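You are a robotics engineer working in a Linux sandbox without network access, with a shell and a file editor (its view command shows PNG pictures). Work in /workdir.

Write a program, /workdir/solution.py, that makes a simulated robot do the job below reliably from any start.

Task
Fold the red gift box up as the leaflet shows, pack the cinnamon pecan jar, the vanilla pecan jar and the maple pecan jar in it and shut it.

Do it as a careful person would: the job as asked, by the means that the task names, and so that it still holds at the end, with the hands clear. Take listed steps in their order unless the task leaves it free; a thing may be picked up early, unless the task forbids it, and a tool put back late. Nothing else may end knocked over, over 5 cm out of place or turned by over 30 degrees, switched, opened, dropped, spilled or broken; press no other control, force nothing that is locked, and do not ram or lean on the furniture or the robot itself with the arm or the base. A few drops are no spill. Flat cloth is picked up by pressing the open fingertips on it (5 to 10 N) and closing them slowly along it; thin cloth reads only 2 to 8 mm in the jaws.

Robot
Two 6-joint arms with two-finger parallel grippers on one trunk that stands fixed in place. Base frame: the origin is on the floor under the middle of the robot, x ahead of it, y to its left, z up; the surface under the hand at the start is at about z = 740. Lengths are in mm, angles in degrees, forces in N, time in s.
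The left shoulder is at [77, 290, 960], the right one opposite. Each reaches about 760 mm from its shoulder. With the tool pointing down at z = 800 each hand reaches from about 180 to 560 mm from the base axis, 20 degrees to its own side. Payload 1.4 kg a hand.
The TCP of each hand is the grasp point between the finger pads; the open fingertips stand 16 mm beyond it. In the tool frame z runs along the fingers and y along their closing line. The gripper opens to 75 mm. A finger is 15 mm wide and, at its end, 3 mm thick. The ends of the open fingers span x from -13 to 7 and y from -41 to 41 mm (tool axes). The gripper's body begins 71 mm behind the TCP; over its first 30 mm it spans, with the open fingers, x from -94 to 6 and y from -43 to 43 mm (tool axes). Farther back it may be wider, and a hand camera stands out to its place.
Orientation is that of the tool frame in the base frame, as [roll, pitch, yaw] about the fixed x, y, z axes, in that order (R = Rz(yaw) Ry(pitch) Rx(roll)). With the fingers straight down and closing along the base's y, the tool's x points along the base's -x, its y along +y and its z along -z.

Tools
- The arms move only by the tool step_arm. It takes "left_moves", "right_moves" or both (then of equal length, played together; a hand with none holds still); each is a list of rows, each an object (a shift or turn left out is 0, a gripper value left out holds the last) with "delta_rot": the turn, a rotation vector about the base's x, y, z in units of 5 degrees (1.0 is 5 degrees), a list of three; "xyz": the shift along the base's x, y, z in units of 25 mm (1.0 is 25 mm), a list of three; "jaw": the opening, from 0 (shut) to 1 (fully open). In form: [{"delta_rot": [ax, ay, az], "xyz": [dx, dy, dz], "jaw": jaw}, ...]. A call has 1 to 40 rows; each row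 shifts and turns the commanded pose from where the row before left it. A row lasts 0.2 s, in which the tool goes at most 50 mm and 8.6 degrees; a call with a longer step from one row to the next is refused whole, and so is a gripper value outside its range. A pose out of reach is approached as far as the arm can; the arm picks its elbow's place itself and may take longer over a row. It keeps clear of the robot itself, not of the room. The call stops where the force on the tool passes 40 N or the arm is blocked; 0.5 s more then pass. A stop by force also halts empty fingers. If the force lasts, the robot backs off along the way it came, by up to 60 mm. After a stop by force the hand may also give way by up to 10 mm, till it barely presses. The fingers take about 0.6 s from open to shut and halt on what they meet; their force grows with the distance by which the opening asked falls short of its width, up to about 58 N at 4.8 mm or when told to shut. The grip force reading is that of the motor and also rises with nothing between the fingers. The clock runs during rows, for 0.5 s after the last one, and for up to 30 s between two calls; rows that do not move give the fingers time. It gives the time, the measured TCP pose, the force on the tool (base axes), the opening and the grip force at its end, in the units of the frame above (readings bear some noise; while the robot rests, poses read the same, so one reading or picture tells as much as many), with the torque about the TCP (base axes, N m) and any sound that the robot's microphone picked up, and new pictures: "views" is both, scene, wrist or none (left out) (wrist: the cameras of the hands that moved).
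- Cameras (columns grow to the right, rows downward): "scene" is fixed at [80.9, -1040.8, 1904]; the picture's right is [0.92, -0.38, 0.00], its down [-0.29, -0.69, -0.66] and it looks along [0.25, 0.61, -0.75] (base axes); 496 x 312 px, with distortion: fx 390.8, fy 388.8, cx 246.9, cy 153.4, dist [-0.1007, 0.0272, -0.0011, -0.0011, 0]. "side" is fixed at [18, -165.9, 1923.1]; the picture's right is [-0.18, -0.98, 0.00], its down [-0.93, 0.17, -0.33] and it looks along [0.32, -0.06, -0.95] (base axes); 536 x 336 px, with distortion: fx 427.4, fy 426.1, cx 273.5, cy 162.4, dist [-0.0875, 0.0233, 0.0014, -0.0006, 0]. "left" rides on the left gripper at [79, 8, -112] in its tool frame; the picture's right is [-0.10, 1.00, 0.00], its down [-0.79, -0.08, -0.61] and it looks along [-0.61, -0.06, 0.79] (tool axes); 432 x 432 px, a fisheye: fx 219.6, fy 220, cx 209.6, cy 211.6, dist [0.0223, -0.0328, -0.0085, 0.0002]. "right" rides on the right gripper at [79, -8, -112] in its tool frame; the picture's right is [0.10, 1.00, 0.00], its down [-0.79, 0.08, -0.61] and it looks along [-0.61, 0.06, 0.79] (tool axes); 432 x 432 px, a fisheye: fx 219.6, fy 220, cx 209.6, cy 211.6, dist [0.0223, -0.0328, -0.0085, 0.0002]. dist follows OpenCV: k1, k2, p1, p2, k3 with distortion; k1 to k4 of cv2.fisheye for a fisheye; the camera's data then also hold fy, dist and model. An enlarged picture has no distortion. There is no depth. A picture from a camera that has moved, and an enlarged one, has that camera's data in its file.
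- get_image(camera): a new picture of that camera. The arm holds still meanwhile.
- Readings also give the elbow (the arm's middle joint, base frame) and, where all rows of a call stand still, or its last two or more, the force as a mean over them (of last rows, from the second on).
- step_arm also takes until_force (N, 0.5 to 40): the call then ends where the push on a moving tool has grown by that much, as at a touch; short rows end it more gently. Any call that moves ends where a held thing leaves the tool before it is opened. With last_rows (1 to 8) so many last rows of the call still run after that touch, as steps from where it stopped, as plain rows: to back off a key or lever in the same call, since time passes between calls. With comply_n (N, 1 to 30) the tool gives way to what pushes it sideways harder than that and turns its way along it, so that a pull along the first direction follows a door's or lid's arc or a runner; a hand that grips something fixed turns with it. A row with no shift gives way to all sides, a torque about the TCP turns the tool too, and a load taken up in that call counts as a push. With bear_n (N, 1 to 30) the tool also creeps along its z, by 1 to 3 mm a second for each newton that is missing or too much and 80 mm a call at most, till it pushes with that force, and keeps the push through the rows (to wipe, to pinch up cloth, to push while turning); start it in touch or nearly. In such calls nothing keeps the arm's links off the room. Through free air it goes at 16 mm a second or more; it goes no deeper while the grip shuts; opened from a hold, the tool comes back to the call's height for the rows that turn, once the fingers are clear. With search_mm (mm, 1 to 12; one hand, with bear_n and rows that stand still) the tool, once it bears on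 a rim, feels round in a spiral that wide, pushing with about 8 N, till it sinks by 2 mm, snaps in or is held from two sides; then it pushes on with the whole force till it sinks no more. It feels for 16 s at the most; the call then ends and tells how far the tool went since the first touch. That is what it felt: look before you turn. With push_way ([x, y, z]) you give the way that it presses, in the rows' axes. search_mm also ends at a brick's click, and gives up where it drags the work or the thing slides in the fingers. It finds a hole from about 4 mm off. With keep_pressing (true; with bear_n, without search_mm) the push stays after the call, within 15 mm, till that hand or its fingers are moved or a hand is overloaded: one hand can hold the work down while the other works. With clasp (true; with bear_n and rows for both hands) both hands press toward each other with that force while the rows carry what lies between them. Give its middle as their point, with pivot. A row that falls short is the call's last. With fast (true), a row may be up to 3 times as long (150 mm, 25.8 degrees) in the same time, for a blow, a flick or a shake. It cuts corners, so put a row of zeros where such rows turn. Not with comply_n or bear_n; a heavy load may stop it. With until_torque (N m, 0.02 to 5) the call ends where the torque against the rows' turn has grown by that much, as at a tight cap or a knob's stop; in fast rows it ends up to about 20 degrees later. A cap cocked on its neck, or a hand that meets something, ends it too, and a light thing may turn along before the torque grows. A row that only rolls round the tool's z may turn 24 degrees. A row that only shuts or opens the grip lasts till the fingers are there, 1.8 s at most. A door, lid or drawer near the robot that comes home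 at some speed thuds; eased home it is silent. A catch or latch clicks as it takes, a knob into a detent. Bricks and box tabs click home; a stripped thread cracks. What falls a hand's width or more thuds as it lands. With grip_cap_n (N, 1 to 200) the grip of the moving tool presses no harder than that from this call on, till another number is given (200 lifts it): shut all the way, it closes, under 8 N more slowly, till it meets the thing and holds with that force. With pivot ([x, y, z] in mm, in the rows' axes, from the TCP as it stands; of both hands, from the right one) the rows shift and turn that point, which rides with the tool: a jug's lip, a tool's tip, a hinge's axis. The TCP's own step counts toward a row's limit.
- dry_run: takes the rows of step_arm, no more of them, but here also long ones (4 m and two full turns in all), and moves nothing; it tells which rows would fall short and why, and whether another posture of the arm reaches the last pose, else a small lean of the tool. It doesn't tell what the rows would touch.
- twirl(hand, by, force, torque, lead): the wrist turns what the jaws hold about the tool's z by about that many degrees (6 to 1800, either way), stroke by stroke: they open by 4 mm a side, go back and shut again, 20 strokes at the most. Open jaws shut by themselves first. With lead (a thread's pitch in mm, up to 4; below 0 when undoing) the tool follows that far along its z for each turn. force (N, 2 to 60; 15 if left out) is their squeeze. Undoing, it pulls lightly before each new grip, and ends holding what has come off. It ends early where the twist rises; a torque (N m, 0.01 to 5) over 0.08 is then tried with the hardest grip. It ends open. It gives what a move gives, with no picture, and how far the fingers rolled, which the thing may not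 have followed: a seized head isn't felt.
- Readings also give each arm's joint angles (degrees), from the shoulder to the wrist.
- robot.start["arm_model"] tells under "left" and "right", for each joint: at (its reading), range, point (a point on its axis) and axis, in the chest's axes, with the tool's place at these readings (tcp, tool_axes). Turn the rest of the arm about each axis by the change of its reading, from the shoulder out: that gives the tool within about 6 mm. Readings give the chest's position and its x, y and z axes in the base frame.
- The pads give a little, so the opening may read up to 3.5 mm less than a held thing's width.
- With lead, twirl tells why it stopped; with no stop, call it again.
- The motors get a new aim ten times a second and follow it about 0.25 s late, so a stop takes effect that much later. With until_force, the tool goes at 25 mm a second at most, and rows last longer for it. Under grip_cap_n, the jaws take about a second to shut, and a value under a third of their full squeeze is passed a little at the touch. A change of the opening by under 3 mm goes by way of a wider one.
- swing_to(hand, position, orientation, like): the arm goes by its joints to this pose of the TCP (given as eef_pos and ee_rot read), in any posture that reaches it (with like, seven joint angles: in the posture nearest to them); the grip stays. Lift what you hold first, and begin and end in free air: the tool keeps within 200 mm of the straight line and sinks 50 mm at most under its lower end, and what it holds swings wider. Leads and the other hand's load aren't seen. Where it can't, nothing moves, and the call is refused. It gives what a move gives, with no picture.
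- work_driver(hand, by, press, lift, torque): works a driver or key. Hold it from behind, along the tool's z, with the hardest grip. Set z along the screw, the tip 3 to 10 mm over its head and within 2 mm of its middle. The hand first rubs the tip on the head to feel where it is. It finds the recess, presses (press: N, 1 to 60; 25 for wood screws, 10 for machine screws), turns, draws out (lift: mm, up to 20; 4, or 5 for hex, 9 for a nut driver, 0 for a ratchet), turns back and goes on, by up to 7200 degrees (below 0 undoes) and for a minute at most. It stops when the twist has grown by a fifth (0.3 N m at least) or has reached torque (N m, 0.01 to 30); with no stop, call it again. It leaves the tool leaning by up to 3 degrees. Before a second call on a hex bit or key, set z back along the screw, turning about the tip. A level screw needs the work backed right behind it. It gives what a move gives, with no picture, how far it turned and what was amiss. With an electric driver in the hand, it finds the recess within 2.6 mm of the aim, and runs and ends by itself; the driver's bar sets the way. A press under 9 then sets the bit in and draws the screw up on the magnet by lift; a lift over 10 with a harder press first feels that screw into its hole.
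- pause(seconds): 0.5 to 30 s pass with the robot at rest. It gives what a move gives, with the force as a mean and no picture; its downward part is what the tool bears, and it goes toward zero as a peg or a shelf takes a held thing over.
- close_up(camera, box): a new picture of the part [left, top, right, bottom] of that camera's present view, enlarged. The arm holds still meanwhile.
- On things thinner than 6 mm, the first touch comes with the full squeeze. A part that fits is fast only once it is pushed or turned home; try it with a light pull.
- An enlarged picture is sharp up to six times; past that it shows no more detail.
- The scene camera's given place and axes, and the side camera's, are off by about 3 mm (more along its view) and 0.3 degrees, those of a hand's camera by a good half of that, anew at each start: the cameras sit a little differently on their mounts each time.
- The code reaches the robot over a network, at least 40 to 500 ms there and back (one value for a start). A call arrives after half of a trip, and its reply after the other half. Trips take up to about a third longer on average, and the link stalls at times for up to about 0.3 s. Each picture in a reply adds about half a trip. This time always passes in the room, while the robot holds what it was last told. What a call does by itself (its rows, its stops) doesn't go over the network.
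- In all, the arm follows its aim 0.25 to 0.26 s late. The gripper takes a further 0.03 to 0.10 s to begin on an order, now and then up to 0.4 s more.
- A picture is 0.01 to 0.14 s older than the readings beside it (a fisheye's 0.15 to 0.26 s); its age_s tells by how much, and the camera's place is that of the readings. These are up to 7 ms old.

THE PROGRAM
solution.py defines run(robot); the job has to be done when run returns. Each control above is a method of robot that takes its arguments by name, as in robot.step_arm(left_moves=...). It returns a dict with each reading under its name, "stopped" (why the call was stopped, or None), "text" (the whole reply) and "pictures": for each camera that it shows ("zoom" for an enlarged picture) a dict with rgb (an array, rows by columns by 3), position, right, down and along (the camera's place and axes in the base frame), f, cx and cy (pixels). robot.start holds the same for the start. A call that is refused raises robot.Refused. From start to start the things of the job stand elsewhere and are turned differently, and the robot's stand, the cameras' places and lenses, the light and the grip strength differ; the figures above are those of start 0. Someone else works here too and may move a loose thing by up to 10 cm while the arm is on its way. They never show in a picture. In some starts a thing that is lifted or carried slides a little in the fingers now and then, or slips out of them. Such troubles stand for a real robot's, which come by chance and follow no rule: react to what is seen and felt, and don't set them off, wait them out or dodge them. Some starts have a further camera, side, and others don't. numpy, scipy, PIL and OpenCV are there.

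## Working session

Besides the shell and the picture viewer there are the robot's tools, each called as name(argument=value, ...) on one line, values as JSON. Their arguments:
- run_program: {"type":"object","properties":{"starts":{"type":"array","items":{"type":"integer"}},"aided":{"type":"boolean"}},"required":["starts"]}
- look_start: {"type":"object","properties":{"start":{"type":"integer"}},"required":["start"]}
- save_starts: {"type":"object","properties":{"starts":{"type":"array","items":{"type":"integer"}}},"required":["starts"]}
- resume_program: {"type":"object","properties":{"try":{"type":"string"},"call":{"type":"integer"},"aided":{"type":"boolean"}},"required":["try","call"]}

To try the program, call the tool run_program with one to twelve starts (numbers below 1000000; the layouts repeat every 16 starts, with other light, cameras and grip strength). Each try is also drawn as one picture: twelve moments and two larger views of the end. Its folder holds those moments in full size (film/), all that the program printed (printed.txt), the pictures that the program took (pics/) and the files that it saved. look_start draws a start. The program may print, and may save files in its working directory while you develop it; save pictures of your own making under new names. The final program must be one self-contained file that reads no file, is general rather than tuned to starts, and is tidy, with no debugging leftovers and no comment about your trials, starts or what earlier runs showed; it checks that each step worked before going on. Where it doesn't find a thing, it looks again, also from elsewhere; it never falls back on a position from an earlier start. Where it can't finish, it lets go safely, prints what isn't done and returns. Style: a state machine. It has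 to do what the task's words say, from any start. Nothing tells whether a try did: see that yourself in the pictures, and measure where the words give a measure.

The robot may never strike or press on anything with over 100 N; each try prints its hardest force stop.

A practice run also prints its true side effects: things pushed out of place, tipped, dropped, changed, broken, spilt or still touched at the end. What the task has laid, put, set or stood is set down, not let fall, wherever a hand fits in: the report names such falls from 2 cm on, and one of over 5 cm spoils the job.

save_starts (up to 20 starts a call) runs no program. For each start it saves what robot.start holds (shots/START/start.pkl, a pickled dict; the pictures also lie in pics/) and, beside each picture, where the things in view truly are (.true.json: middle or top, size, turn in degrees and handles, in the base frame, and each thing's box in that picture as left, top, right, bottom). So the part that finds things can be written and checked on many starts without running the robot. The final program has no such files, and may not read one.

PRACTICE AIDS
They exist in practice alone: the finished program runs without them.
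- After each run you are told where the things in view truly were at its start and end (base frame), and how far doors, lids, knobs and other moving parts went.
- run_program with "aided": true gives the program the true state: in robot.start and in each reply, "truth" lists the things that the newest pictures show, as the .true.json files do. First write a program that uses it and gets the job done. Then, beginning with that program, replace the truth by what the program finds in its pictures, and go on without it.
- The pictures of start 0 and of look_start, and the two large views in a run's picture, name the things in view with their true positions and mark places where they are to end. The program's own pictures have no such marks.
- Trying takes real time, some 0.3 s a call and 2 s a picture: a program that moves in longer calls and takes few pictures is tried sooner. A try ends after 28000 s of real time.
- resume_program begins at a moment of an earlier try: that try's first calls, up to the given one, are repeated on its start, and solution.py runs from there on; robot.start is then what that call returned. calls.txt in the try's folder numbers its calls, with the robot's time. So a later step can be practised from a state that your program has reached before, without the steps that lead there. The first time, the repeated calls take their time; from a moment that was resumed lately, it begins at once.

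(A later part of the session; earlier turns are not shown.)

run_program(starts=[0,1,3,4,5,6,7,8,9,10,13,15], aided=true)

```text
start 0: the program ran to its end; ended at 659 s after 529 calls; force stops 0; side effects: none; picture: runs/074_start0/film.png
truly, at the start (base frame, mm): red gift box middle [343.0, -43.0, 741.0], turned -79.0 degrees; cinnamon pecan jar middle [578.0, 121.0, 761.0], turned -10.0 degrees; red gift box inside top [347.0, -42.0, 743.0], turned -79.0 degrees; vanilla pecan jar middle [331.0, 439.0, 761.0], turned -167.0 degrees; maple pecan jar middle [287.0, -488.0, 761.0], turned -29.0 degrees; red gift box left wall top middle [311.0, 126.0, 741.0], turned to 0.0 degrees (shut 90.0, open 0.0); red gift box left outer wall middle [318.0, 91.0, 741.0], turned to -0.0 degrees (shut 90.0, open 0.0); red gift box left inner wall middle [305.0, 161.0, 741.0], turned to 0.0 degrees (shut 90.0, open 0.0); red gift box right front ear middle [281.0, -182.0, 741.0], turned to -0.0 degrees (shut 90.0, open 0.0); red gift box front wall middle [256.0, -60.0, 741.0], turned to 0.0 degrees (shut 90.0, open 0.0); red gift box right outer wall middle [369.0, -176.0, 741.0], turned to -0.0 degrees (shut 90.0, open 0.0); red gift box left back ear middle [406.0, 96.0, 741.0], turned to 0.0 degrees (shut 90.0, open 0.0); red gift box left front ear middle [234.0, 63.0, 741.0], turned to -0.0 degrees (shut 90.0, open 0.0); red gift box right wall top middle [376.0, -212.0, 741.0], turned to 0.0 degrees (shut 90.0, open 0.0); red gift box right back ear middle [453.0, -149.0, 741.0], turned to 0.0 degrees (shut 90.0, open 0.0); red gift box back wall middle [431.0, -26.0, 741.0], turned to -0.0 degrees (shut 90.0, open 0.0)
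truly, at the end (base frame, mm): red gift box middle [422.0, -4.0, 741.0], turned -88.0 degrees; cinnamon pecan jar middle [426.0, -53.0, 764.0], turned -58.0 degrees; red gift box inside top [426.0, -4.0, 743.0], turned -88.0 degrees; vanilla pecan jar middle [331.0, 439.0, 761.0], turned -167.0 degrees; maple pecan jar middle [287.0, -488.0, 761.0], turned -29.0 degrees; large flame ring middle [255.0, 280.0, 749.0], turned -81.0 degrees; ramekin middle [395.0, -420.0, 763.0], turned -86.0 degrees; red gift box right lid wing middle [495.0, -118.0, 861.0], turned to 1.3 degrees (shut 90.0, open 0.0); small flame ring middle [290.0, 743.0, 749.0], turned -90.0 degrees; red gift box right front ear middle [390.0, -106.0, 775.0], turned to 89.5 degrees (shut 90.0, open 0.0); red gift box right outer wall middle [425.0, -108.0, 774.0], turned to 89.5 degrees (shut 90.0, open 0.0); red gift box right inner wall middle [425.0, -101.0, 775.0], turned to 90.6 degrees (shut 90.0, open 0.0); red gift box left front ear middle [385.0, 95.0, 775.0], turned to 89.5 degrees (shut 90.0, open 0.0); red gift box left wall top middle [419.0, 96.0, 807.0], turned to 83.6 degrees (shut 90.0, open 0.0); red gift box left outer wall middle [419.0, 99.0, 774.0], turned to 89.6 degrees (shut 90.0, open 0.0); small burner cap middle [213.0, 775.0, 747.0], turned -90.0 degrees
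truly, parts that move: red gift box left wall top turns from 90 (shut) to 0 (open) degrees: 0 at the start, -2.2 to 85.6 on the way, 83.6 at the end; red gift box left outer wall turns from 90 (shut) to 0 (open) degrees: -0 at the start, -0.2 to 90.5 on the way, 89.6 at the end; red gift box left inner wall turns from 90 (shut) to 0 (open) degrees: 0 at the start, 0 to 125.4 on the way, 95.8 at the end; red gift box right front ear turns from 90 (shut) to 0 (open) degrees: -0 at the start, -78.8 to 159.2 on the way, 89.5 at the end; red gift box front wall turns from 90 (shut) to 0 (open) degrees: 0 at the start, 0 to 161.8 on the way, 84.9 at the end; red gift box right outer wall turns from 90 (shut) to 0 (open) degrees: -0 at the start, -1.2 to 90.4 on the way, 89.5 at the end; red gift box left back ear turns from 90 (shut) to 0 (open) degrees: 0 at the start, 0 to 172 on the way, 89.5 at the end; red gift box left front ear turns from 90 (shut) to 0 (open) degrees: -0 at the start, -78.8 to 160.1 on the way, 89.5 at the end

start 1: the program ran to its end; ended at 694 s after 458 calls; force stops 0; side effects: none; picture: runs/074_start1/film.png
truly, at the start (base frame, mm): red gift box middle [404.0, -176.0, 741.0], turned -65.0 degrees; cinnamon pecan jar middle [677.0, 51.0, 761.0], turned -100.0 degrees; red gift box inside top [408.0, -174.0, 743.0], turned -65.0 degrees; vanilla pecan jar middle [485.0, 178.0, 761.0], turned 94.0 degrees; maple pecan jar middle [304.0, -457.0, 761.0], turned 18.0 degrees; red gift box front wall middle [324.0, -214.0, 741.0], turned to 0.0 degrees (shut 90.0, open 0.0); red gift box right front ear middle [378.0, -327.0, 741.0], turned to -0.0 degrees (shut 90.0, open 0.0); large flame ring middle [305.0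, 230.0, 749.0], turned -81.0 degrees; red gift box left front ear middle [271.0, -101.0, 741.0], turned to -0.0 degrees (shut 90.0, open 0.0); red gift box right outer wall middle [462.0, -299.0, 741.0], turned to -0.0 degrees (shut 90.0, open 0.0); red gift box left outer wall middle [346.0, -53.0, 741.0], turned to -0.0 degrees (shut 90.0, open 0.0); red gift box back wall middle [485.0, -138.0, 741.0], turned to -0.0 degrees (shut 90.0, open 0.0); red gift box right wall top middle [478.0, -331.0, 741.0], turned to 0.0 degrees (shut 90.0, open 0.0); red gift box left wall top middle [330.0, -21.0, 741.0], turned to 0.0 degrees (shut 90.0, open 0.0); red gift box right back ear middle [537.0, -251.0, 741.0], turned to 0.0 degrees (shut 90.0, open 0.0); red gift box right inner wall middle [493.0, -363.0, 741.0], turned to 0.0 degrees (shut 90.0, open 0.0)
truly, at the end (base frame, mm): red gift box middle [282.0, -80.0, 741.0], turned -89.0 degrees; cinnamon pecan jar middle [589.0, 255.0, 761.0], turned -80.0 degrees; red gift box inside top [286.0, -80.0, 743.0], turned -89.0 degrees; vanilla pecan jar middle [465.0, 278.0, 761.0], turned 114.0 degrees; maple pecan jar middle [304.0, -457.0, 761.0], turned 18.0 degrees; red gift box left inner wall middle [280.0, 39.0, 811.0], turned to 68.0 degrees (shut 90.0, open 0.0); red gift box left wall top middle [279.0, 67.0, 793.0], turned to 36.3 degrees (shut 90.0, open 0.0); red gift box left back ear middle [340.0, 21.0, 781.0], turned to 89.7 degrees (shut 90.0, open 0.0); red gift box left lid wing middle [420.0, 38.0, 828.0], turned to 0.0 degrees (shut 90.0, open 0.0); red gift box left front ear middle [239.0, 22.0, 778.0], turned to 81.9 degrees (shut 90.0, open 0.0); red gift box left outer wall middle [280.0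, 45.0, 766.0], turned to 47.5 degrees (shut 90.0, open 0.0); red gift box right back ear middle [344.0, -179.0, 781.0], turned to 91.0 degrees (shut 90.0, open 0.0); red gift box right lid wing middle [424.0, -194.0, 828.0], turned to 0.4 degrees (shut 90.0, open 0.0); red gift box right inner wall middle [286.0, -266.0, 802.0], turned to 18.4 degrees (shut 90.0, open 0.0); red gift box right front ear middle [243.0, -186.0, 778.0], turned to 78.2 degrees (shut 90.0, open 0.0); red gift box right wall top middle [285.0, -243.0, 776.0], turned to 0.3 degrees (shut 90.0, open 0.0)
truly, parts that move: red gift box front wall turns from 90 (shut) to 0 (open) degrees: 0 at the start, 0 to 158.3 on the way, 74.2 at the end; red gift box right front ear turns from 90 (shut) to 0 (open) degrees: -0 at the start, -65.2 to 152.4 on the way, 78.2 at the end; red gift box left front ear turns from 90 (shut) to 0 (open) degrees: -0 at the start, -65.2 to 157.8 on the way, 81.9 at the end; red gift box right outer wall turns from 90 (shut) to 0 (open) degrees: -0 at the start, -0.7 to 74.5 on the way, 30.7 at the end; red gift box left outer wall turns from 90 (shut) to 0 (open) degrees: -0 at the start, -0.1 to 90.4 on the way, 47.5 at the end; red gift box back wall turns from 90 (shut) to 0 (open) degrees: -0 at the start, -0.4 to 91.2 on the way, 46.4 at the end; red gift box right wall top turns from 90 (shut) to 0 (open) degrees: 0 at the start, -1.6 to 7.7 on the way, 0.3 at the end; red gift box left wall top turns from 90 (shut) to 0 (open) degrees: 0 at the start, -2.6 to 65.7 on the way, 36.3 at the end

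start 3: the program ran to its end; ended at 866 s after 569 calls; force stops 2, the hardest at 48 N; side effects: none; picture: runs/074_start3/film.png
truly, at the start (base frame, mm): red gift box middle [339.0, -178.0, 742.0], turned -119.0 degrees; cinnamon pecan jar middle [541.0, 272.0, 761.0], turned 154.0 degrees; red gift box inside top [343.0, -180.0, 743.0], turned -119.0 degrees; vanilla pecan jar middle [431.0, 204.0, 761.0], turned 5.0 degrees; maple pecan jar middle [469.0, -355.0, 764.0], turned 96.0 degrees; red gift box right outer wall middle [274.0, -298.0, 741.0], turned to 0.0 degrees (shut 90.0, open 0.0); red gift box back wall middle [417.0, -221.0, 741.0], turned to -0.0 degrees (shut 90.0, open 0.0); red gift box right back ear middle [356.0, -330.0, 741.0], turned to 0.0 degrees (shut 90.0, open 0.0); red gift box right wall top middle [257.0, -329.0, 741.0], turned to -0.0 degrees (shut 90.0, open 0.0); red gift box front wall middle [261.0, -136.0, 742.0], turned to -0.0 degrees (shut 90.0, open 0.0); large flame ring middle [305.0, 230.0, 749.0], turned -81.0 degrees; red gift box right front ear middle [202.0, -246.0, 741.0], turned to 0.0 degrees (shut 90.0, open 0.0); red gift box left front ear middle [322.0, -27.0, 742.0], turned to -0.0 degrees (shut 90.0, open 0.0); red gift box right inner wall middle [240.0, -360.0, 742.0], turned to -0.0 degrees (shut 90.0, open 0.0); red gift box left inner wall middle [438.0, 3.0, 742.0], turned to -0.0 degrees (shut 90.0, open 0.0); red gift box left wall top middle [421.0, -28.0, 742.0], turned to -0.0 degrees (shut 90.0, open 0.0)
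truly, at the end (base frame, mm): red gift box middle [393.0, 145.0, 741.0], turned -90.0 degrees; cinnamon pecan jar middle [402.0, 79.0, 764.0], turned 87.0 degrees; red gift box inside top [397.0, 145.0, 743.0], turned -90.0 degrees; vanilla pecan jar middle [409.0, 127.0, 764.0], turned -56.0 degrees; maple pecan jar middle [410.0, 74.0, 807.0], turned 153.0 degrees; red gift box left lid wing middle [464.0, 261.0, 861.0], turned to -1.1 degrees (shut 90.0, open 0.0); red gift box tuck flap middle [476.0, 145.0, 943.0], turned to -1.3 degrees (shut 90.0, open 0.0); red gift box left wall top middle [392.0, 245.0, 807.0], turned to 87.3 degrees (shut 90.0, open 0.0); red gift box right lid wing middle [465.0, 29.0, 861.0], turned to -1.5 degrees (shut 90.0, open 0.0); red gift box lid middle [464.0, 145.0, 861.0], turned to -1.6 degrees (shut 90.0, open 0.0); red gift box left outer wall middle [392.0, 248.0, 774.0], turned to 89.5 degrees (shut 90.0, open 0.0); red gift box left inner wall middle [392.0, 241.0, 775.0], turned to 92.1 degrees (shut 90.0, open 0.0); red gift box left front ear middle [360.0, 245.0, 773.0], turned to 89.5 degrees (shut 90.0, open 0.0); red gift box right wall top middle [393.0, 45.0, 807.0], turned to 88.8 degrees (shut 90.0, open 0.0); red gift box left back ear middle [427.0, 245.0, 775.0], turned to 89.5 degrees (shut 90.0, open 0.0); red gift box right outer wall middle [393.0, 41.0, 774.0], turned to 89.5 degrees (shut 90.0, open 0.0)
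truly, parts that move: red gift box right outer wall turns from 90 (shut) to 0 (open) degrees: 0 at the start, -0.1 to 90.4 on the way, 89.5 at the end; red gift box back wall turns from 90 (shut) to 0 (open) degrees: -0 at the start, -0.4 to 91.6 on the way, 83.7 at the end; red gift box right back ear turns from 90 (shut) to 0 (open) degrees: 0 at the start, 0 to 172 on the way, 89.5 at the end; red gift box right wall top turns from 90 (shut) to 0 (open) degrees: -0 at the start, -2.1 to 90 on the way, 88.8 at the end; red gift box front wall turns from 90 (shut) to 0 (open) degrees: -0 at the start, -0 to 161.8 on the way, 88.1 at the end; red gift box right front ear turns from 90 (shut) to 0 (open) degrees: 0 at the start, -78.8 to 158.3 on the way, 89.5 at the end; red gift box left front ear turns from 90 (shut) to 0 (open) degrees: -0 at the start, -78.8 to 159.4 on the way, 89.5 at the end; red gift box right inner wall turns from 90 (shut) to 0 (open) degrees: -0 at the start, -0.1 to 122.1 on the way, 90.6 at the end

start 4: the program ran to its end; ended at 921 s after 666 calls; force stops 2, the hardest at 40 N; side effects: none; picture: runs/074_start4/film.png
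truly, at the start (base frame, mm): red gift box middle [312.0, 64.0, 741.0], turned -91.0 degrees; cinnamon pecan jar middle [411.0, 401.0, 761.0], turned 44.0 degrees; red gift box inside top [316.0, 64.0, 743.0], turned -91.0 degrees; vanilla pecan jar middle [394.0, 294.0, 761.0], turned -68.0 degrees; maple pecan jar middle [328.0, -422.0, 761.0], turned -39.0 degrees; red gift box left back ear middle [402.0, 187.0, 741.0], turned to 0.0 degrees (shut 90.0, open 0.0); red gift box left wall top middle [316.0, 236.0, 741.0], turned to 0.0 degrees (shut 90.0, open 0.0); red gift box left inner wall middle [316.0, 271.0, 741.0], turned to 0.0 degrees (shut 90.0, open 0.0); red gift box left outer wall middle [315.0, 200.0, 741.0], turned to -0.0 degrees (shut 90.0, open 0.0); red gift box right outer wall middle [309.0, -72.0, 741.0], turned to -0.0 degrees (shut 90.0, open 0.0); red gift box right front ear middle [222.0, -59.0, 741.0], turned to -0.0 degrees (shut 90.0, open 0.0); red gift box right wall top middle [308.0, -108.0, 741.0], turned to 0.0 degrees (shut 90.0, open 0.0); red gift box left lid wing middle [491.0, 176.0, 741.0], turned to 0.0 degrees (shut 90.0, open 0.0); red gift box right inner wall middle [307.0, -143.0, 741.0], turned to 0.0 degrees (shut 90.0, open 0.0); red gift box left front ear middle [227.0, 191.0, 741.0], turned to -0.0 degrees (shut 90.0, open 0.0); red gift box right back ear middle [397.0, -63.0, 741.0], turned to 0.0 degrees (shut 90.0, open 0.0)
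truly, at the end (base frame, mm): red gift box middle [405.0, 2.0, 741.0], turned -91.0 degrees; cinnamon pecan jar middle [399.0, -55.0, 764.0], turned -47.0 degrees; vanilla pecan jar middle [402.0, 3.0, 764.0], turned -130.0 degrees; maple pecan jar middle [400.0, 57.0, 764.0], turned 50.0 degrees; red gift box right lid wing middle [448.0, -91.0, 863.0], turned to 90.5 degrees (shut 90.0, open 0.0); red gift box left lid wing middle [452.0, 92.0, 863.0], turned to 91.5 degrees (shut 90.0, open 0.0); red gift box right wall top middle [403.0, -98.0, 807.0], turned to 81.2 degrees (shut 90.0, open 0.0); red gift box tuck flap middle [456.0, 1.0, 934.0], turned to 55.9 degrees (shut 90.0, open 0.0); red gift box left wall top middle [407.0, 102.0, 807.0], turned to 82.2 degrees (shut 90.0, open 0.0); red gift box right outer wall middle [403.0, -102.0, 774.0], turned to 89.6 degrees (shut 90.0, open 0.0); red gift box right inner wall middle [403.0, -94.0, 776.0], turned to 98.1 degrees (shut 90.0, open 0.0); red gift box left outer wall middle [407.0, 105.0, 774.0], turned to 89.6 degrees (shut 90.0, open 0.0); red gift box right front ear middle [372.0, -97.0, 772.0], turned to 89.5 degrees (shut 90.0, open 0.0); red gift box left inner wall middle [407.0, 98.0, 775.0], turned to 97.1 degrees (shut 90.0, open 0.0); red gift box right back ear middle [438.0, -99.0, 775.0], turned to 89.5 degrees (shut 90.0, open 0.0); red gift box left front ear middle [376.0, 103.0, 772.0], turned to 89.5 degrees (shut 90.0, open 0.0)
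truly, parts that move: red gift box left back ear turns from 90 (shut) to 0 (open) degrees: 0 at the start, 0 to 172 on the way, 89.5 at the end; red gift box left wall top turns from 90 (shut) to 0 (open) degrees: 0 at the start, -2.2 to 89 on the way, 82.2 at the end; red gift box left inner wall turns from 90 (shut) to 0 (open) degrees: 0 at the start, 0 to 123.2 on the way, 97.1 at the end; red gift box left outer wall turns from 90 (shut) to 0 (open) degrees: -0 at the start, -0.2 to 90.4 on the way, 89.6 at the end; red gift box right outer wall turns from 90 (shut) to 0 (open) degrees: -0 at the start, -0.4 to 90.4 on the way, 89.6 at the end; red gift box right front ear turns from 90 (shut) to 0 (open) degrees: -0 at the start, -77.2 to 162 on the way, 89.5 at the end; red gift box right wall top turns from 90 (shut) to 0 (open) degrees: 0 at the start, -3.4 to 89.8 on the way, 81.2 at the end; red gift box left lid wing turns from 90 (shut) to 0 (open) degrees: 0 at the start, 0 to 172 on the way, 91.5 at the end

start 5: the program ran to its end; ended at 232 s after 210 calls; force stops 2, the hardest at 61 N; side effects: none; picture: runs/074_start5/film.png
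truly, at the start (base frame, mm): red gift box middle [454.0, 1.0, 741.0], turned -59.0 degrees; cinnamon pecan jar middle [509.0, 403.0, 761.0], turned -41.0 degrees; red gift box inside top [457.0, 3.0, 743.0], turned -59.0 degrees; vanilla pecan jar middle [291.0, 416.0, 761.0], turned -32.0 degrees; maple pecan jar middle [290.0, -205.0, 761.0], turned -138.0 degrees; red gift box left inner wall middle [346.0, 178.0, 741.0], turned to 0.0 degrees (shut 90.0, open 0.0); red gift box left wall top middle [365.0, 148.0, 741.0], turned to 0.0 degrees (shut 90.0, open 0.0); large flame ring middle [255.0, 330.0, 749.0], turned -81.0 degrees; red gift box left outer wall middle [383.0, 117.0, 741.0], turned to -0.0 degrees (shut 90.0, open 0.0); red gift box left back ear middle [464.0, 153.0, 741.0], turned to 0.0 degrees (shut 90.0, open 0.0); red gift box left front ear middle [314.0, 62.0, 741.0], turned to -0.0 degrees (shut 90.0, open 0.0); red gift box front wall middle [378.0, -45.0, 741.0], turned to 0.0 degrees (shut 90.0, open 0.0); red gift box left lid wing middle [545.0, 192.0, 741.0], turned to 0.0 degrees (shut 90.0, open 0.0); red gift box right front ear middle [443.0, -151.0, 741.0], turned to -0.0 degrees (shut 90.0, open 0.0); red gift box back wall middle [530.0, 47.0, 741.0], turned to -0.0 degrees (shut 90.0, open 0.0); red gift box right outer wall middle [524.0, -115.0, 741.0], turned to -0.0 degrees (shut 90.0, open 0.0)
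truly, at the end (base frame, mm): red gift box middle [454.0, 1.0, 741.0], turned -59.0 degrees; cinnamon pecan jar middle [509.0, 403.0, 761.0], turned -41.0 degrees; red gift box inside top [457.0, 3.0, 743.0], turned -59.0 degrees; vanilla pecan jar middle [291.0, 416.0, 761.0], turned -32.0 degrees; maple pecan jar middle [281.0, -454.0, 761.0], turned 136.0 degrees; ramekin middle [395.0, -370.0, 763.0], turned -86.0 degrees; red gift box left inner wall middle [346.0, 178.0, 741.0], turned to 0.0 degrees (shut 90.0, open 0.0); large flame ring middle [255.0, 330.0, 749.0], turned -81.0 degrees; red gift box left back ear middle [464.0, 153.0, 741.0], turned to 0.0 degrees (shut 90.0, open 0.0); red gift box left lid wing middle [545.0, 192.0, 741.0], turned to 0.0 degrees (shut 90.0, open 0.0); red gift box left wall top middle [365.0, 148.0, 741.0], turned to 0.0 degrees (shut 90.0, open 0.0); red gift box left outer wall middle [383.0, 117.0, 741.0], turned to -0.0 degrees (shut 90.0, open 0.0); red gift box right front ear middle [443.0, -151.0, 741.0], turned to -0.0 degrees (shut 90.0, open 0.0); red gift box right inner wall middle [561.0, -176.0, 741.0], turned to 0.0 degrees (shut 90.0, open 0.0); red gift box right wall top middle [543.0, -146.0, 741.0], turned to 0.0 degrees (shut 90.0, open 0.0); red gift box left front ear middle [314.0, 62.0, 741.0], turned to -0.0 degrees (shut 90.0, open 0.0)
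truly, parts that move: red gift box left inner wall turns from 90 (shut) to 0 (open) degrees: 0 at the start, 0 to 0 on the way, 0 at the end; red gift box left wall top turns from 90 (shut) to 0 (open) degrees: 0 at the start, 0 to 0 on the way, 0 at the end; red gift box left outer wall turns from 90 (shut) to 0 (open) degrees: -0 at the start, -0 to -0 on the way, -0 at the end; red gift box left back ear turns from 90 (shut) to 0 (open) degrees: 0 at the start, 0 to 0 on the way, 0 at the end; red gift box left front ear turns from 90 (shut) to 0 (open) degrees: -0 at the start, -0 to -0 on the way, -0 at the end; red gift box front wall turns from 90 (shut) to 0 (open) degrees: 0 at the start, 0 to 0 on the way, 0 at the end; red gift box left lid wing turns from 90 (shut) to 0 (open) degrees: 0 at the start, 0 to 0 on the way, 0 at the end; red gift box right front ear turns from 90 (shut) to 0 (open) degrees: -0 at the start, -0 to -0 on the way, -0 at the end

start 6: the program ran to its end; ended at 600 s after 388 calls; force stops 1, the hardest at 44 N; side effects: none; picture: runs/074_start6/film.png
truly, at the start (base frame, mm): red gift box middle [307.0, 0.0, 741.0], turned -68.0 degrees; cinnamon pecan jar middle [436.0, 405.0, 761.0], turned -71.0 degrees; red gift box inside top [311.0, 1.0, 743.0], turned -68.0 degrees; vanilla pecan jar middle [420.0, 293.0, 761.0], turned -70.0 degrees; maple pecan jar middle [311.0, -451.0, 761.0], turned -64.0 degrees; large flame ring middle [305.0, 230.0, 749.0], turned -81.0 degrees; red gift box right outer wall middle [359.0, -126.0, 741.0], turned to -0.0 degrees (shut 90.0, open 0.0); red gift box left back ear middle [340.0, 149.0, 741.0], turned to 0.0 degrees (shut 90.0, open 0.0); red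 gift box right front ear middle [273.0, -149.0, 741.0], turned to -0.0 degrees (shut 90.0, open 0.0); red gift box right wall top middle [372.0, -159.0, 741.0], turned to 0.0 degrees (shut 90.0, open 0.0); red gift box left inner wall middle [228.0, 191.0, 741.0], turned to 0.0 degrees (shut 90.0, open 0.0); red gift box left wall top middle [241.0, 158.0, 741.0], turned to 0.0 degrees (shut 90.0, open 0.0); red gift box front wall middle [225.0, -34.0, 741.0], turned to 0.0 degrees (shut 90.0, open 0.0); red gift box right back ear middle [436.0, -83.0, 741.0], turned to 0.0 degrees (shut 90.0, open 0.0); red gift box left lid wing middle [426.0, 174.0, 741.0], turned to 0.0 degrees (shut 90.0, open 0.0); red gift box left outer wall middle [255.0, 125.0, 741.0], turned to -0.0 degrees (shut 90.0, open 0.0)
truly, at the end (base frame, mm): red gift box middle [433.0, -23.0, 780.0], turned -92.0 degrees; cinnamon pecan jar middle [436.0, 405.0, 761.0], turned -71.0 degrees; red gift box inside top [437.0, -23.0, 778.0], turned -92.0 degrees; vanilla pecan jar middle [420.0, 293.0, 761.0], turned -70.0 degrees; maple pecan jar middle [311.0, -451.0, 761.0], turned -64.0 degrees; red gift box left front ear middle [433.0, 81.0, 830.0], turned to 81.0 degrees (shut 90.0, open 0.0); red gift box left outer wall middle [454.0, 100.0, 799.0], turned to 51.2 degrees (shut 90.0, open 0.0); red gift box left wall top middle [474.0, 120.0, 820.0], turned to 32.6 degrees (shut 90.0, open 0.0); red gift box left inner wall middle [486.0, 92.0, 833.0], turned to 68.0 degrees (shut 90.0, open 0.0); red gift box front wall middle [410.0, -22.0, 845.0], turned to 81.5 degrees (shut 90.0, open 0.0); red gift box left back ear middle [508.0, 77.0, 767.0], turned to 85.8 degrees (shut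 90.0, open 0.0); large flame ring middle [305.0, 230.0, 749.0], turned -81.0 degrees; red gift box right front ear middle [427.0, -127.0, 830.0], turned to 81.1 degrees (shut 90.0, open 0.0); red gift box right inner wall middle [472.0, -208.0, 827.0], turned to 18.2 degrees (shut 90.0, open 0.0); red gift box right wall top middle [454.0, -184.0, 807.0], turned to 0.2 degrees (shut 90.0, open 0.0); red gift box back wall middle [507.0, -25.0, 742.0], turned to 43.0 degrees (shut 90.0, open 0.0)
truly, parts that move: red gift box right outer wall turns from 90 (shut) to 0 (open) degrees: -0 at the start, -0.1 to 76.4 on the way, 33 at the end; red gift box left back ear turns from 90 (shut) to 0 (open) degrees: 0 at the start, 0 to 172 on the way, 85.8 at the end; red gift box right front ear turns from 90 (shut) to 0 (open) degrees: -0 at the start, -53.4 to 158 on the way, 81.1 at the end; red gift box right wall top turns from 90 (shut) to 0 (open) degrees: 0 at the start, -1.7 to 7.2 on the way, 0.2 at the end; red gift box left inner wall turns from 90 (shut) to 0 (open) degrees: 0 at the start, -0.1 to 122 on the way, 68 at the end; red gift box left wall top turns from 90 (shut) to 0 (open) degrees: 0 at the start, -2.4 to 64.7 on the way, 32.6 at the end; red gift box front wall turns from 90 (shut) to 0 (open) degrees: 0 at the start, 0 to 155.1 on the way, 81.5 at the end; red gift box right back ear turns from 90 (shut) to 0 (open) degrees: 0 at the start, 0 to 172 on the way, 87.4 at the end

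start 7: the program ran to its end; ended at 781 s after 524 calls; force stops 0; side effects: none; picture: runs/074_start7/film.png
truly, at the start (base frame, mm): red gift box middle [407.0, -108.0, 741.0], turned -49.0 degrees; cinnamon pecan jar middle [450.0, 256.0, 761.0], turned -38.0 degrees; red gift box inside top [410.0, -105.0, 743.0], turned -49.0 degrees; vanilla pecan jar middle [566.0, 241.0, 761.0], turned -128.0 degrees; maple pecan jar middle [343.0, -402.0, 761.0], turned -28.0 degrees; red gift box left inner wall middle [271.0, 49.0, 741.0], turned to -0.0 degrees (shut 90.0, open 0.0); large flame ring middle [355.0, 180.0, 749.0], turned -81.0 degrees; red gift box left wall top middle [295.0, 22.0, 741.0], turned to -0.0 degrees (shut 90.0, open 0.0); red gift box left back ear middle [391.0, 44.0, 741.0], turned to 0.0 degrees (shut 90.0, open 0.0); red gift box left outer wall middle [318.0, -5.0, 741.0], turned to -0.0 degrees (shut 90.0, open 0.0); red gift box left lid wing middle [464.0, 96.0, 741.0], turned to 0.0 degrees (shut 90.0, open 0.0); red gift box left front ear middle [259.0, -71.0, 741.0], turned to -0.0 degrees (shut 90.0, open 0.0); red gift box front wall middle [341.0, -166.0, 741.0], turned to 0.0 degrees (shut 90.0, open 0.0); red gift box back wall middle [475.0, -49.0, 741.0], turned to -0.0 degrees (shut 90.0, open 0.0); red gift box lid middle [541.0, 8.0, 741.0], turned to -0.0 degrees (shut 90.0, open 0.0); red gift box right front ear middle [423.0, -259.0, 741.0], turned to -0.0 degrees (shut 90.0, open 0.0)
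truly, at the end (base frame, mm): red gift box middle [399.0, 13.0, 741.0], turned -89.0 degrees; cinnamon pecan jar middle [400.0, -44.0, 764.0], turned -98.0 degrees; red gift box inside top [403.0, 13.0, 743.0], turned -89.0 degrees; vanilla pecan jar middle [401.0, 8.0, 764.0], turned 161.0 degrees; maple pecan jar middle [398.0, 65.0, 764.0], turned 62.0 degrees; red gift box left wall top middle [398.0, 113.0, 807.0], turned to 89.3 degrees (shut 90.0, open 0.0); red gift box right wall top middle [401.0, -88.0, 807.0], turned to 87.4 degrees (shut 90.0, open 0.0); red gift box left lid wing middle [406.0, 104.0, 782.0], turned to 92.9 degrees (shut 90.0, open 0.0); red gift box left outer wall middle [398.0, 116.0, 774.0], turned to 89.5 degrees (shut 90.0, open 0.0); red gift box left front ear middle [364.0, 112.0, 774.0], turned to 89.5 degrees (shut 90.0, open 0.0); red gift box left inner wall middle [398.0, 109.0, 775.0], turned to 90.1 degrees (shut 90.0, open 0.0); red gift box right lid wing middle [409.0, -78.0, 782.0], turned to 92.0 degrees (shut 90.0, open 0.0); red gift box left back ear middle [433.0, 113.0, 775.0], turned to 89.4 degrees (shut 90.0, open 0.0); red gift box right outer wall middle [401.0, -91.0, 774.0], turned to 89.5 degrees (shut 90.0, open 0.0); red gift box right front ear middle [367.0, -88.0, 774.0], turned to 89.5 degrees (shut 90.0, open 0.0); red gift box right inner wall middle [401.0, -84.0, 775.0], turned to 92.0 degrees (shut 90.0, open 0.0)
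truly, parts that move: red gift box left inner wall turns from 90 (shut) to 0 (open) degrees: -0 at the start, -0 to 103.9 on the way, 90.1 at the end; red gift box left wall top turns from 90 (shut) to 0 (open) degrees: -0 at the start, -1.9 to 98.6 on the way, 89.3 at the end; red gift box left back ear turns from 90 (shut) to 0 (open) degrees: 0 at the start, 0 to 172 on the way, 89.4 at the end; red gift box left outer wall turns from 90 (shut) to 0 (open) degrees: -0 at the start, -0.1 to 90.4 on the way, 89.5 at the end; red gift box left lid wing turns from 90 (shut) to 0 (open) degrees: 0 at the start, -0.5 to 172 on the way, 92.9 at the end; red gift box left front ear turns from 90 (shut) to 0 (open) degrees: -0 at the start, -76.8 to 159.4 on the way, 89.5 at the end; red gift box front wall turns from 90 (shut) to 0 (open) degrees: 0 at the start, 0 to 160.9 on the way, 86.2 at the end; red gift box back wall turns from 90 (shut) to 0 (open) degrees: -0 at the start, -0.4 to 89.8 on the way, 84.1 at the end

start 8: the program ran to its end; ended at 543 s after 410 calls; force stops 1, the hardest at 40 N; side effects: none; picture: runs/074_start8/film.png
truly, at the start (base frame, mm): red gift box middle [329.0, -112.0, 741.0], turned -107.0 degrees; cinnamon pecan jar middle [442.0, 289.0, 761.0], turned 74.0 degrees; red gift box inside top [333.0, -113.0, 743.0], turned -107.0 degrees; vanilla pecan jar middle [510.0, 152.0, 761.0], turned -16.0 degrees; maple pecan jar middle [315.0, -424.0, 761.0], turned -19.0 degrees; red gift box right outer wall middle [289.0, -241.0, 741.0], turned to -0.0 degrees (shut 90.0, open 0.0); red gift box right back ear middle [376.0, -257.0, 741.0], turned to 0.0 degrees (shut 90.0, open 0.0); red gift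 box left front ear middle [283.0, 34.0, 741.0], turned to -0.0 degrees (shut 90.0, open 0.0); red gift box right wall top middle [278.0, -276.0, 741.0], turned to 0.0 degrees (shut 90.0, open 0.0); red gift box back wall middle [415.0, -138.0, 741.0], turned to -0.0 degrees (shut 90.0, open 0.0); red gift box right inner wall middle [268.0, -309.0, 741.0], turned to 0.0 degrees (shut 90.0, open 0.0); red gift box right front ear middle [209.0, -205.0, 741.0], turned to -0.0 degrees (shut 90.0, open 0.0); red gift box left wall top middle [380.0, 53.0, 741.0], turned to 0.0 degrees (shut 90.0, open 0.0); red gift box left inner wall middle [391.0, 86.0, 741.0], turned to 0.0 degrees (shut 90.0, open 0.0); red gift box left outer wall middle [370.0, 18.0, 741.0], turned to -0.0 degrees (shut 90.0, open 0.0); red gift box right lid wing middle [464.0, -275.0, 741.0], turned to 0.0 degrees (shut 90.0, open 0.0)
truly, at the end (base frame, mm): red gift box middle [389.0, -54.0, 741.0], turned -130.0 degrees; cinnamon pecan jar middle [444.0, 337.0, 761.0], turned 85.0 degrees; red gift box inside top [392.0, -57.0, 743.0], turned -130.0 degrees; vanilla pecan jar middle [524.0, 237.0, 761.0], turned -5.0 degrees; maple pecan jar middle [315.0, -424.0, 761.0], turned -19.0 degrees; red gift box left front ear middle [425.0, 61.0, 779.0], turned to 63.0 degrees (shut 90.0, open 0.0); red gift box left inner wall middle [471.0, 43.0, 809.0], turned to 52.2 degrees (shut 90.0, open 0.0); red gift box front wall middle [337.0, -11.0, 772.0], turned to 69.2 degrees (shut 90.0, open 0.0); red gift box left wall top middle [488.0, 63.0, 786.0], turned to 51.8 degrees (shut 90.0, open 0.0); red gift box left outer wall middle [472.0, 44.0, 762.0], turned to 39.5 degrees (shut 90.0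, open 0.0); red gift box left back ear middle [504.0, -18.0, 781.0], turned to 84.1 degrees (shut 90.0, open 0.0); red gift box right front ear middle [288.0, -105.0, 779.0], turned to 80.4 degrees (shut 90.0, open 0.0); red gift box tuck flap middle [553.0, -193.0, 870.0], turned to 0.0 degrees (shut 90.0, open 0.0); red gift box back wall middle [451.0, -107.0, 762.0], turned to 39.3 degrees (shut 90.0, open 0.0); red gift box right lid wing middle [428.0, -240.0, 817.0], turned to 0.4 degrees (shut 90.0, open 0.0); red gift box lid middle [503.0, -151.0, 817.0], turned to -0.4 degrees (shut 90.0, open 0.0)
truly, parts that move: red gift box right outer wall turns from 90 (shut) to 0 (open) degrees: -0 at the start, -0.2 to 73.4 on the way, 26.3 at the end; red gift box right back ear turns from 90 (shut) to 0 (open) degrees: 0 at the start, 0 to 172 on the way, 89.9 at the end; red gift box left front ear turns from 90 (shut) to 0 (open) degrees: -0 at the start, -76.4 to 158.8 on the way, 63 at the end; red gift box right wall top turns from 90 (shut) to 0 (open) degrees: 0 at the start, -0.5 to 12.1 on the way, 0.5 at the end; red gift box back wall turns from 90 (shut) to 0 (open) degrees: -0 at the start, -0.4 to 90.4 on the way, 39.3 at the end; red gift box right inner wall turns from 90 (shut) to 0 (open) degrees: 0 at the start, 0 to 39.5 on the way, 16.5 at the end; red gift box right front ear turns from 90 (shut) to 0 (open) degrees: -0 at the start, -76.4 to 158.3 on the way, 80.4 at the end; red gift box left wall top turns from 90 (shut) to 0 (open) degrees: 0 at the start, -2.4 to 95.9 on the way, 51.8 at the end

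start 9: the program ran to its end; ended at 952 s after 588 calls; force stops 1, the hardest at 48 N; side effects: none; picture: runs/074_start9/film.png
truly, at the start (base frame, mm): red gift box middle [388.0, 30.0, 741.0], turned -82.0 degrees; cinnamon pecan jar middle [518.0, 240.0, 761.0], turned -59.0 degrees; red gift box inside top [392.0, 31.0, 743.0], turned -82.0 degrees; vanilla pecan jar middle [604.0, 217.0, 761.0], turned 11.0 degrees; maple pecan jar middle [361.0, -273.0, 761.0], turned -90.0 degrees; red gift box right front ear middle [319.0, -106.0, 741.0], turned to -0.0 degrees (shut 90.0, open 0.0); red gift box right outer wall middle [407.0, -104.0, 741.0], turned to -0.0 degrees (shut 90.0, open 0.0); red gift box front wall middle [300.0, 18.0, 741.0], turned to 0.0 degrees (shut 90.0, open 0.0); red gift box right wall top middle [412.0, -140.0, 741.0], turned to 0.0 degrees (shut 90.0, open 0.0); red gift box right inner wall middle [417.0, -175.0, 741.0], turned to 0.0 degrees (shut 90.0, open 0.0); red gift box right back ear middle [492.0, -81.0, 741.0], turned to 0.0 degrees (shut 90.0, open 0.0); large flame ring middle [355.0, 380.0, 749.0], turned -81.0 degrees; red gift box back wall middle [476.0, 43.0, 741.0], turned to -0.0 degrees (shut 90.0, open 0.0); red gift box left front ear middle [284.0, 142.0, 741.0], turned to -0.0 degrees (shut 90.0, open 0.0); red gift box left outer wall middle [369.0, 165.0, 741.0], turned to -0.0 degrees (shut 90.0, open 0.0); red gift box right lid wing middle [579.0, -60.0, 741.0], turned to 0.0 degrees (shut 90.0, open 0.0)
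truly, at the end (base frame, mm): red gift box middle [413.0, 11.0, 741.0], turned -89.0 degrees; cinnamon pecan jar middle [402.0, -44.0, 764.0], turned -116.0 degrees; vanilla pecan jar middle [404.0, 5.0, 764.0], turned -57.0 degrees; maple pecan jar middle [402.0, 68.0, 764.0], turned -20.0 degrees; red gift box left wall top middle [412.0, 112.0, 807.0], turned to 87.6 degrees (shut 90.0, open 0.0); red gift box right wall top middle [415.0, -89.0, 807.0], turned to 86.8 degrees (shut 90.0, open 0.0); red gift box left lid wing middle [421.0, 102.0, 780.0], turned to 94.1 degrees (shut 90.0, open 0.0); red gift box left outer wall middle [412.0, 115.0, 774.0], turned to 89.5 degrees (shut 90.0, open 0.0); red gift box left front ear middle [378.0, 111.0, 775.0], turned to 89.5 degrees (shut 90.0, open 0.0); red gift box left inner wall middle [412.0, 108.0, 775.0], turned to 91.8 degrees (shut 90.0, open 0.0); red gift box right outer wall middle [415.0, -92.0, 774.0], turned to 89.5 degrees (shut 90.0, open 0.0); red gift box left back ear middle [446.0, 112.0, 775.0], turned to 89.5 degrees (shut 90.0, open 0.0); red gift box right front ear middle [380.0, -89.0, 775.0], turned to 89.5 degrees (shut 90.0, open 0.0); red gift box right lid wing middle [423.0, -78.0, 780.0], turned to 95.0 degrees (shut 90.0, open 0.0); red gift box right inner wall middle [415.0, -85.0, 775.0], turned to 92.6 degrees (shut 90.0, open 0.0); red gift box lid middle [421.0, 11.0, 804.0], turned to 97.8 degrees (shut 90.0, open 0.0)
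truly, parts that move: red gift box right front ear turns from 90 (shut) to 0 (open) degrees: -0 at the start, -72.8 to 158.2 on the way, 89.5 at the end; red gift box right outer wall turns from 90 (shut) to 0 (open) degrees: -0 at the start, -0.4 to 90.4 on the way, 89.5 at the end; red gift box front wall turns from 90 (shut) to 0 (open) degrees: 0 at the start, 0 to 159.7 on the way, 84.9 at the end; red gift box right wall top turns from 90 (shut) to 0 (open) degrees: 0 at the start, -3.5 to 90.1 on the way, 86.8 at the end; red gift box right inner wall turns from 90 (shut) to 0 (open) degrees: 0 at the start, -0.1 to 121.9 on the way, 92.6 at the end; red gift box right back ear turns from 90 (shut) to 0 (open) degrees: 0 at the start, 0 to 172 on the way, 89.5 at the end; red gift box back wall turns from 90 (shut) to 0 (open) degrees: -0 at the start, -0.4 to 90.6 on the way, 84.6 at the end; red gift box left front ear turns from 90 (shut) to 0 (open) degrees: -0 at the start, -72.8 to 160.1 on the way, 89.5 at the end

start 10: the program ran to its end; ended at 684 s after 487 calls; force stops 1, the hardest at 45 N; side effects: none; picture: runs/074_start10/film.png
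truly, at the start (base frame, mm): red gift box middle [430.0, 31.0, 741.0], turned -101.0 degrees; cinnamon pecan jar middle [448.0, 409.0, 761.0], turned -86.0 degrees; red gift box inside top [434.0, 30.0, 743.0], turned -101.0 degrees; vanilla pecan jar middle [544.0, 417.0, 761.0], turned 45.0 degrees; maple pecan jar middle [339.0, -411.0, 761.0], turned 77.0 degrees; red gift box left front ear middle [367.0, 170.0, 741.0], turned to -0.0 degrees (shut 90.0, open 0.0); red gift box right front ear middle [320.0, -75.0, 741.0], turned to -0.0 degrees (shut 90.0, open 0.0); large flame ring middle [305.0, 330.0, 749.0], turned -81.0 degrees; red gift box left wall top middle [462.0, 200.0, 741.0], turned to 0.0 degrees (shut 90.0, open 0.0); red gift box left outer wall middle [455.0, 165.0, 741.0], turned to -0.0 degrees (shut 90.0, open 0.0); red gift box left inner wall middle [469.0, 234.0, 741.0], turned to 0.0 degrees (shut 90.0, open 0.0); red gift box right outer wall middle [404.0, -103.0, 741.0], turned to -0.0 degrees (shut 90.0, open 0.0); red gift box front wall middle [343.0, 48.0, 741.0], turned to 0.0 degrees (shut 90.0, open 0.0); red gift box right wall top middle [397.0, -138.0, 741.0], turned to 0.0 degrees (shut 90.0, open 0.0); red gift box right inner wall middle [391.0, -172.0, 741.0], turned to 0.0 degrees (shut 90.0, open 0.0); red gift box left back ear middle [539.0, 137.0, 741.0], turned to 0.0 degrees (shut 90.0, open 0.0)
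truly, at the end (base frame, mm): red gift box middle [407.0, 10.0, 741.0], turned -87.0 degrees; cinnamon pecan jar middle [408.0, -45.0, 764.0], turned -171.0 degrees; red gift box inside top [411.0, 11.0, 743.0], turned -87.0 degrees; vanilla pecan jar middle [407.0, 6.0, 764.0], turned -31.0 degrees; maple pecan jar middle [400.0, 61.0, 764.0], turned 170.0 degrees; red gift box left wall top middle [403.0, 111.0, 807.0], turned to 84.7 degrees (shut 90.0, open 0.0); red gift box right wall top middle [412.0, -90.0, 807.0], turned to 86.9 degrees (shut 90.0, open 0.0); red gift box left lid wing middle [411.0, 102.0, 781.0], turned to 92.2 degrees (shut 90.0, open 0.0); red gift box left outer wall middle [403.0, 114.0, 774.0], turned to 89.6 degrees (shut 90.0, open 0.0); red gift box left inner wall middle [403.0, 107.0, 775.0], turned to 94.6 degrees (shut 90.0, open 0.0); red gift box left front ear middle [369.0, 109.0, 774.0], turned to 89.5 degrees (shut 90.0, open 0.0); red gift box left back ear middle [437.0, 112.0, 775.0], turned to 89.5 degrees (shut 90.0, open 0.0); red gift box right lid wing middle [419.0, -80.0, 781.0], turned to 92.1 degrees (shut 90.0, open 0.0); red gift box right front ear middle [378.0, -91.0, 774.0], turned to 89.5 degrees (shut 90.0, open 0.0); red gift box right outer wall middle [412.0, -93.0, 774.0], turned to 89.5 degrees (shut 90.0, open 0.0); red gift box right inner wall middle [412.0, -86.0, 775.0], turned to 92.4 degrees (shut 90.0, open 0.0)
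truly, parts that move: red gift box left front ear turns from 90 (shut) to 0 (open) degrees: -0 at the start, -77.9 to 159.1 on the way, 89.5 at the end; red gift box right front ear turns from 90 (shut) to 0 (open) degrees: -0 at the start, -77.9 to 158.9 on the way, 89.5 at the end; red gift box left wall top turns from 90 (shut) to 0 (open) degrees: 0 at the start, -2 to 86.8 on the way, 84.7 at the end; red gift box left outer wall turns from 90 (shut) to 0 (open) degrees: -0 at the start, -1.2 to 90.4 on the way, 89.6 at the end; red gift box left inner wall turns from 90 (shut) to 0 (open) degrees: 0 at the start, -0.1 to 120.8 on the way, 94.6 at the end; red gift box right outer wall turns from 90 (shut) to 0 (open) degrees: -0 at the start, -0.9 to 90.4 on the way, 89.5 at the end; red gift box front wall turns from 90 (shut) to 0 (open) degrees: 0 at the start, 0 to 161.3 on the way, 86.4 at the end; red gift box right wall top turns from 90 (shut) to 0 (open) degrees: 0 at the start, -2 to 89 on the way, 86.9 at the end

start 13: the program ran to its end; ended at 589 s after 386 calls; force stops 0; side effects: none; picture: runs/074_start13/film.png
truly, at the start (base frame, mm): red gift box middle [303.0, -130.0, 741.0], turned -95.0 degrees; cinnamon pecan jar middle [436.0, 292.0, 761.0], turned -159.0 degrees; red gift box inside top [307.0, -131.0, 743.0], turned -95.0 degrees; vanilla pecan jar middle [352.0, 420.0, 761.0], turned 175.0 degrees; maple pecan jar middle [249.0, -429.0, 761.0], turned 3.0 degrees; red gift box right back ear middle [380.0, -262.0, 741.0], turned to 0.0 degrees (shut 90.0, open 0.0); red gift box back wall middle [392.0, -138.0, 741.0], turned to -0.0 degrees (shut 90.0, open 0.0); red gift box right lid wing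 middle [470.0, -261.0, 741.0], turned to 0.0 degrees (shut 90.0, open 0.0); red gift box right outer wall middle [292.0, -266.0, 741.0], turned to -0.0 degrees (shut 90.0, open 0.0); red gift box lid middle [479.0, -145.0, 741.0], turned to -0.0 degrees (shut 90.0, open 0.0); red gift box right wall top middle [289.0, -302.0, 741.0], turned to 0.0 degrees (shut 90.0, open 0.0); red gift box right inner wall middle [286.0, -337.0, 741.0], turned to 0.0 degrees (shut 90.0, open 0.0); red gift box right front ear middle [206.0, -248.0, 741.0], turned to -0.0 degrees (shut 90.0, open 0.0); red gift box front wall middle [215.0, -123.0, 741.0], turned to 0.0 degrees (shut 90.0, open 0.0); red gift box tuck flap middle [563.0, -152.0, 741.0], turned to -0.0 degrees (shut 90.0, open 0.0); red gift box left back ear middle [401.0, -13.0, 741.0], turned to 0.0 degrees (shut 90.0, open 0.0)
truly, at the end (base frame, mm): red gift box middle [374.0, -5.0, 741.0], turned -102.0 degrees; cinnamon pecan jar middle [501.0, 294.0, 761.0], turned -159.0 degrees; red gift box inside top [378.0, -5.0, 743.0], turned -102.0 degrees; vanilla pecan jar middle [352.0, 420.0, 761.0], turned 175.0 degrees; maple pecan jar middle [249.0, -429.0, 761.0], turned 3.0 degrees; red gift box right inner wall middle [335.0, -186.0, 802.0], turned to 17.1 degrees (shut 90.0, open 0.0); red gift box left inner wall middle [404.0, 130.0, 803.0], turned to 71.5 degrees (shut 90.0, open 0.0); red gift box right wall top middle [340.0, -163.0, 777.0], turned to 0.4 degrees (shut 90.0, open 0.0); red gift box left front ear middle [358.0, 112.0, 777.0], turned to 65.6 degrees (shut 90.0, open 0.0); red gift box left wall top middle [408.0, 152.0, 779.0], turned to 36.1 degrees (shut 90.0, open 0.0); red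 gift box right lid wing middle [487.0, -148.0, 827.0], turned to 0.2 degrees (shut 90.0, open 0.0); red gift box right front ear middle [314.0, -98.0, 777.0], turned to 80.5 degrees (shut 90.0, open 0.0); red gift box right back ear middle [412.0, -115.0, 781.0], turned to 89.9 degrees (shut 90.0, open 0.0); red gift box right outer wall middle [346.0, -133.0, 758.0], turned to 30.9 degrees (shut 90.0, open 0.0); red gift box left outer wall middle [402.0, 124.0, 758.0], turned to 31.3 degrees (shut 90.0, open 0.0); red gift box left back ear middle [454.0, 80.0, 781.0], turned to 90.8 degrees (shut 90.0, open 0.0)
truly, parts that move: red gift box right back ear turns from 90 (shut) to 0 (open) degrees: 0 at the start, 0 to 172 on the way, 89.9 at the end; red gift box back wall turns from 90 (shut) to 0 (open) degrees: -0 at the start, -0.4 to 90.5 on the way, 46 at the end; red gift box right lid wing turns from 90 (shut) to 0 (open) degrees: 0 at the start, 0 to 0.3 on the way, 0.2 at the end; red gift box right outer wall turns from 90 (shut) to 0 (open) degrees: -0 at the start, -0.3 to 75.9 on the way, 30.9 at the end; red gift box lid turns from 90 (shut) to 0 (open) degrees: -0 at the start, -0.1 to 0.9 on the way, 0.1 at the end; red gift box right wall top turns from 90 (shut) to 0 (open) degrees: 0 at the start, -1.3 to 10.5 on the way, 0.4 at the end; red gift box right inner wall turns from 90 (shut) to 0 (open) degrees: 0 at the start, -0.1 to 41.4 on the way, 17.1 at the end; red gift box right front ear turns from 90 (shut) to 0 (open) degrees: -0 at the start, -54.6 to 157.7 on the way, 80.5 at the end

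start 15: the program ran to its end; ended at 891 s after 619 calls; force stops 1, the hardest at 53 N; side effects: none; picture: runs/074_start15/film.png
truly, at the start (base frame, mm): red gift box middle [446.0, -84.0, 741.0], turned -87.0 degrees; cinnamon pecan jar middle [386.0, 225.0, 761.0], turned -117.0 degrees; red gift box inside top [450.0, -84.0, 743.0], turned -87.0 degrees; vanilla pecan jar middle [539.0, 175.0, 761.0], turned 154.0 degrees; maple pecan jar middle [299.0, -465.0, 761.0], turned -154.0 degrees; red gift box left front ear middle [351.0, 36.0, 741.0], turned to -0.0 degrees (shut 90.0, open 0.0); red gift box right front ear middle [365.0, -214.0, 741.0], turned to -0.0 degrees (shut 90.0, open 0.0); large flame ring middle [305.0, 230.0, 749.0], turned -81.0 degrees; red gift box left inner wall middle [435.0, 123.0, 741.0], turned to 0.0 degrees (shut 90.0, open 0.0); red gift box left wall top middle [436.0, 88.0, 741.0], turned to 0.0 degrees (shut 90.0, open 0.0); red gift box left outer wall middle [438.0, 52.0, 741.0], turned to -0.0 degrees (shut 90.0, open 0.0); red gift box right outer wall middle [453.0, -220.0, 741.0], turned to -0.0 degrees (shut 90.0, open 0.0); red gift box right wall top middle [455.0, -256.0, 741.0], turned to 0.0 degrees (shut 90.0, open 0.0); red gift box front wall middle [357.0, -89.0, 741.0], turned to 0.0 degrees (shut 90.0, open 0.0); red gift box right inner wall middle [457.0, -291.0, 741.0], turned to 0.0 degrees (shut 90.0, open 0.0); red gift box left back ear middle [527.0, 46.0, 741.0], turned to 0.0 degrees (shut 90.0, open 0.0)
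truly, at the end (base frame, mm): red gift box middle [672.0, -17.0, 741.0], turned -91.0 degrees; cinnamon pecan jar middle [664.0, -78.0, 764.0], turned 168.0 degrees; red gift box inside top [676.0, -17.0, 743.0], turned -91.0 degrees; vanilla pecan jar middle [665.0, -21.0, 764.0], turned 91.0 degrees; maple pecan jar middle [664.0, 37.0, 764.0], turned -56.0 degrees; large flame ring middle [305.0, 230.0, 749.0], turned -81.0 degrees; red gift box tuck flap middle [629.0, -17.0, 868.0], turned to 67.6 degrees (shut 90.0, open 0.0); red gift box right front ear middle [640.0, -117.0, 772.0], turned to 89.5 degrees (shut 90.0, open 0.0); red gift box right lid wing middle [678.0, -109.0, 826.0], turned to 91.7 degrees (shut 90.0, open 0.0); red gift box right wall top middle [671.0, -117.0, 807.0], turned to 78.8 degrees (shut 90.0, open 0.0); red gift box left front ear middle [643.0, 83.0, 772.0], turned to 89.5 degrees (shut 90.0, open 0.0); red gift box left lid wing middle [681.0, 74.0, 826.0], turned to 91.1 degrees (shut 90.0, open 0.0); red gift box left wall top middle [674.0, 83.0, 807.0], turned to 86.1 degrees (shut 90.0, open 0.0); red gift box front wall middle [617.0, -17.0, 774.0], turned to 91.2 degrees (shut 90.0, open 0.0); red gift box right outer wall middle [671.0, -121.0, 774.0], turned to 89.7 degrees (shut 90.0, open 0.0); red gift box right inner wall middle [671.0, -114.0, 776.0], turned to 100.4 degrees (shut 90.0, open 0.0)
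truly, parts that move: red gift box left front ear turns from 90 (shut) to 0 (open) degrees: -0 at the start, -74 to 159.2 on the way, 89.5 at the end; red gift box right front ear turns from 90 (shut) to 0 (open) degrees: -0 at the start, -74 to 157.9 on the way, 89.5 at the end; red gift box left inner wall turns from 90 (shut) to 0 (open) degrees: 0 at the start, -0.1 to 109 on the way, 93.2 at the end; red gift box left wall top turns from 90 (shut) to 0 (open) degrees: 0 at the start, -2.2 to 89.7 on the way, 86.1 at the end; red gift box left outer wall turns from 90 (shut) to 0 (open) degrees: -0 at the start, -1 to 90.4 on the way, 89.6 at the end; red gift box right outer wall turns from 90 (shut) to 0 (open) degrees: -0 at the start, -0.5 to 90.5 on the way, 89.7 at the end; red gift box right wall top turns from 90 (shut) to 0 (open) degrees: 0 at the start, -1.3 to 81.6 on the way, 78.8 at the end; red gift box front wall turns from 90 (shut) to 0 (open) degrees: 0 at the start, 0 to 160.1 on the way, 91.2 at the end
```

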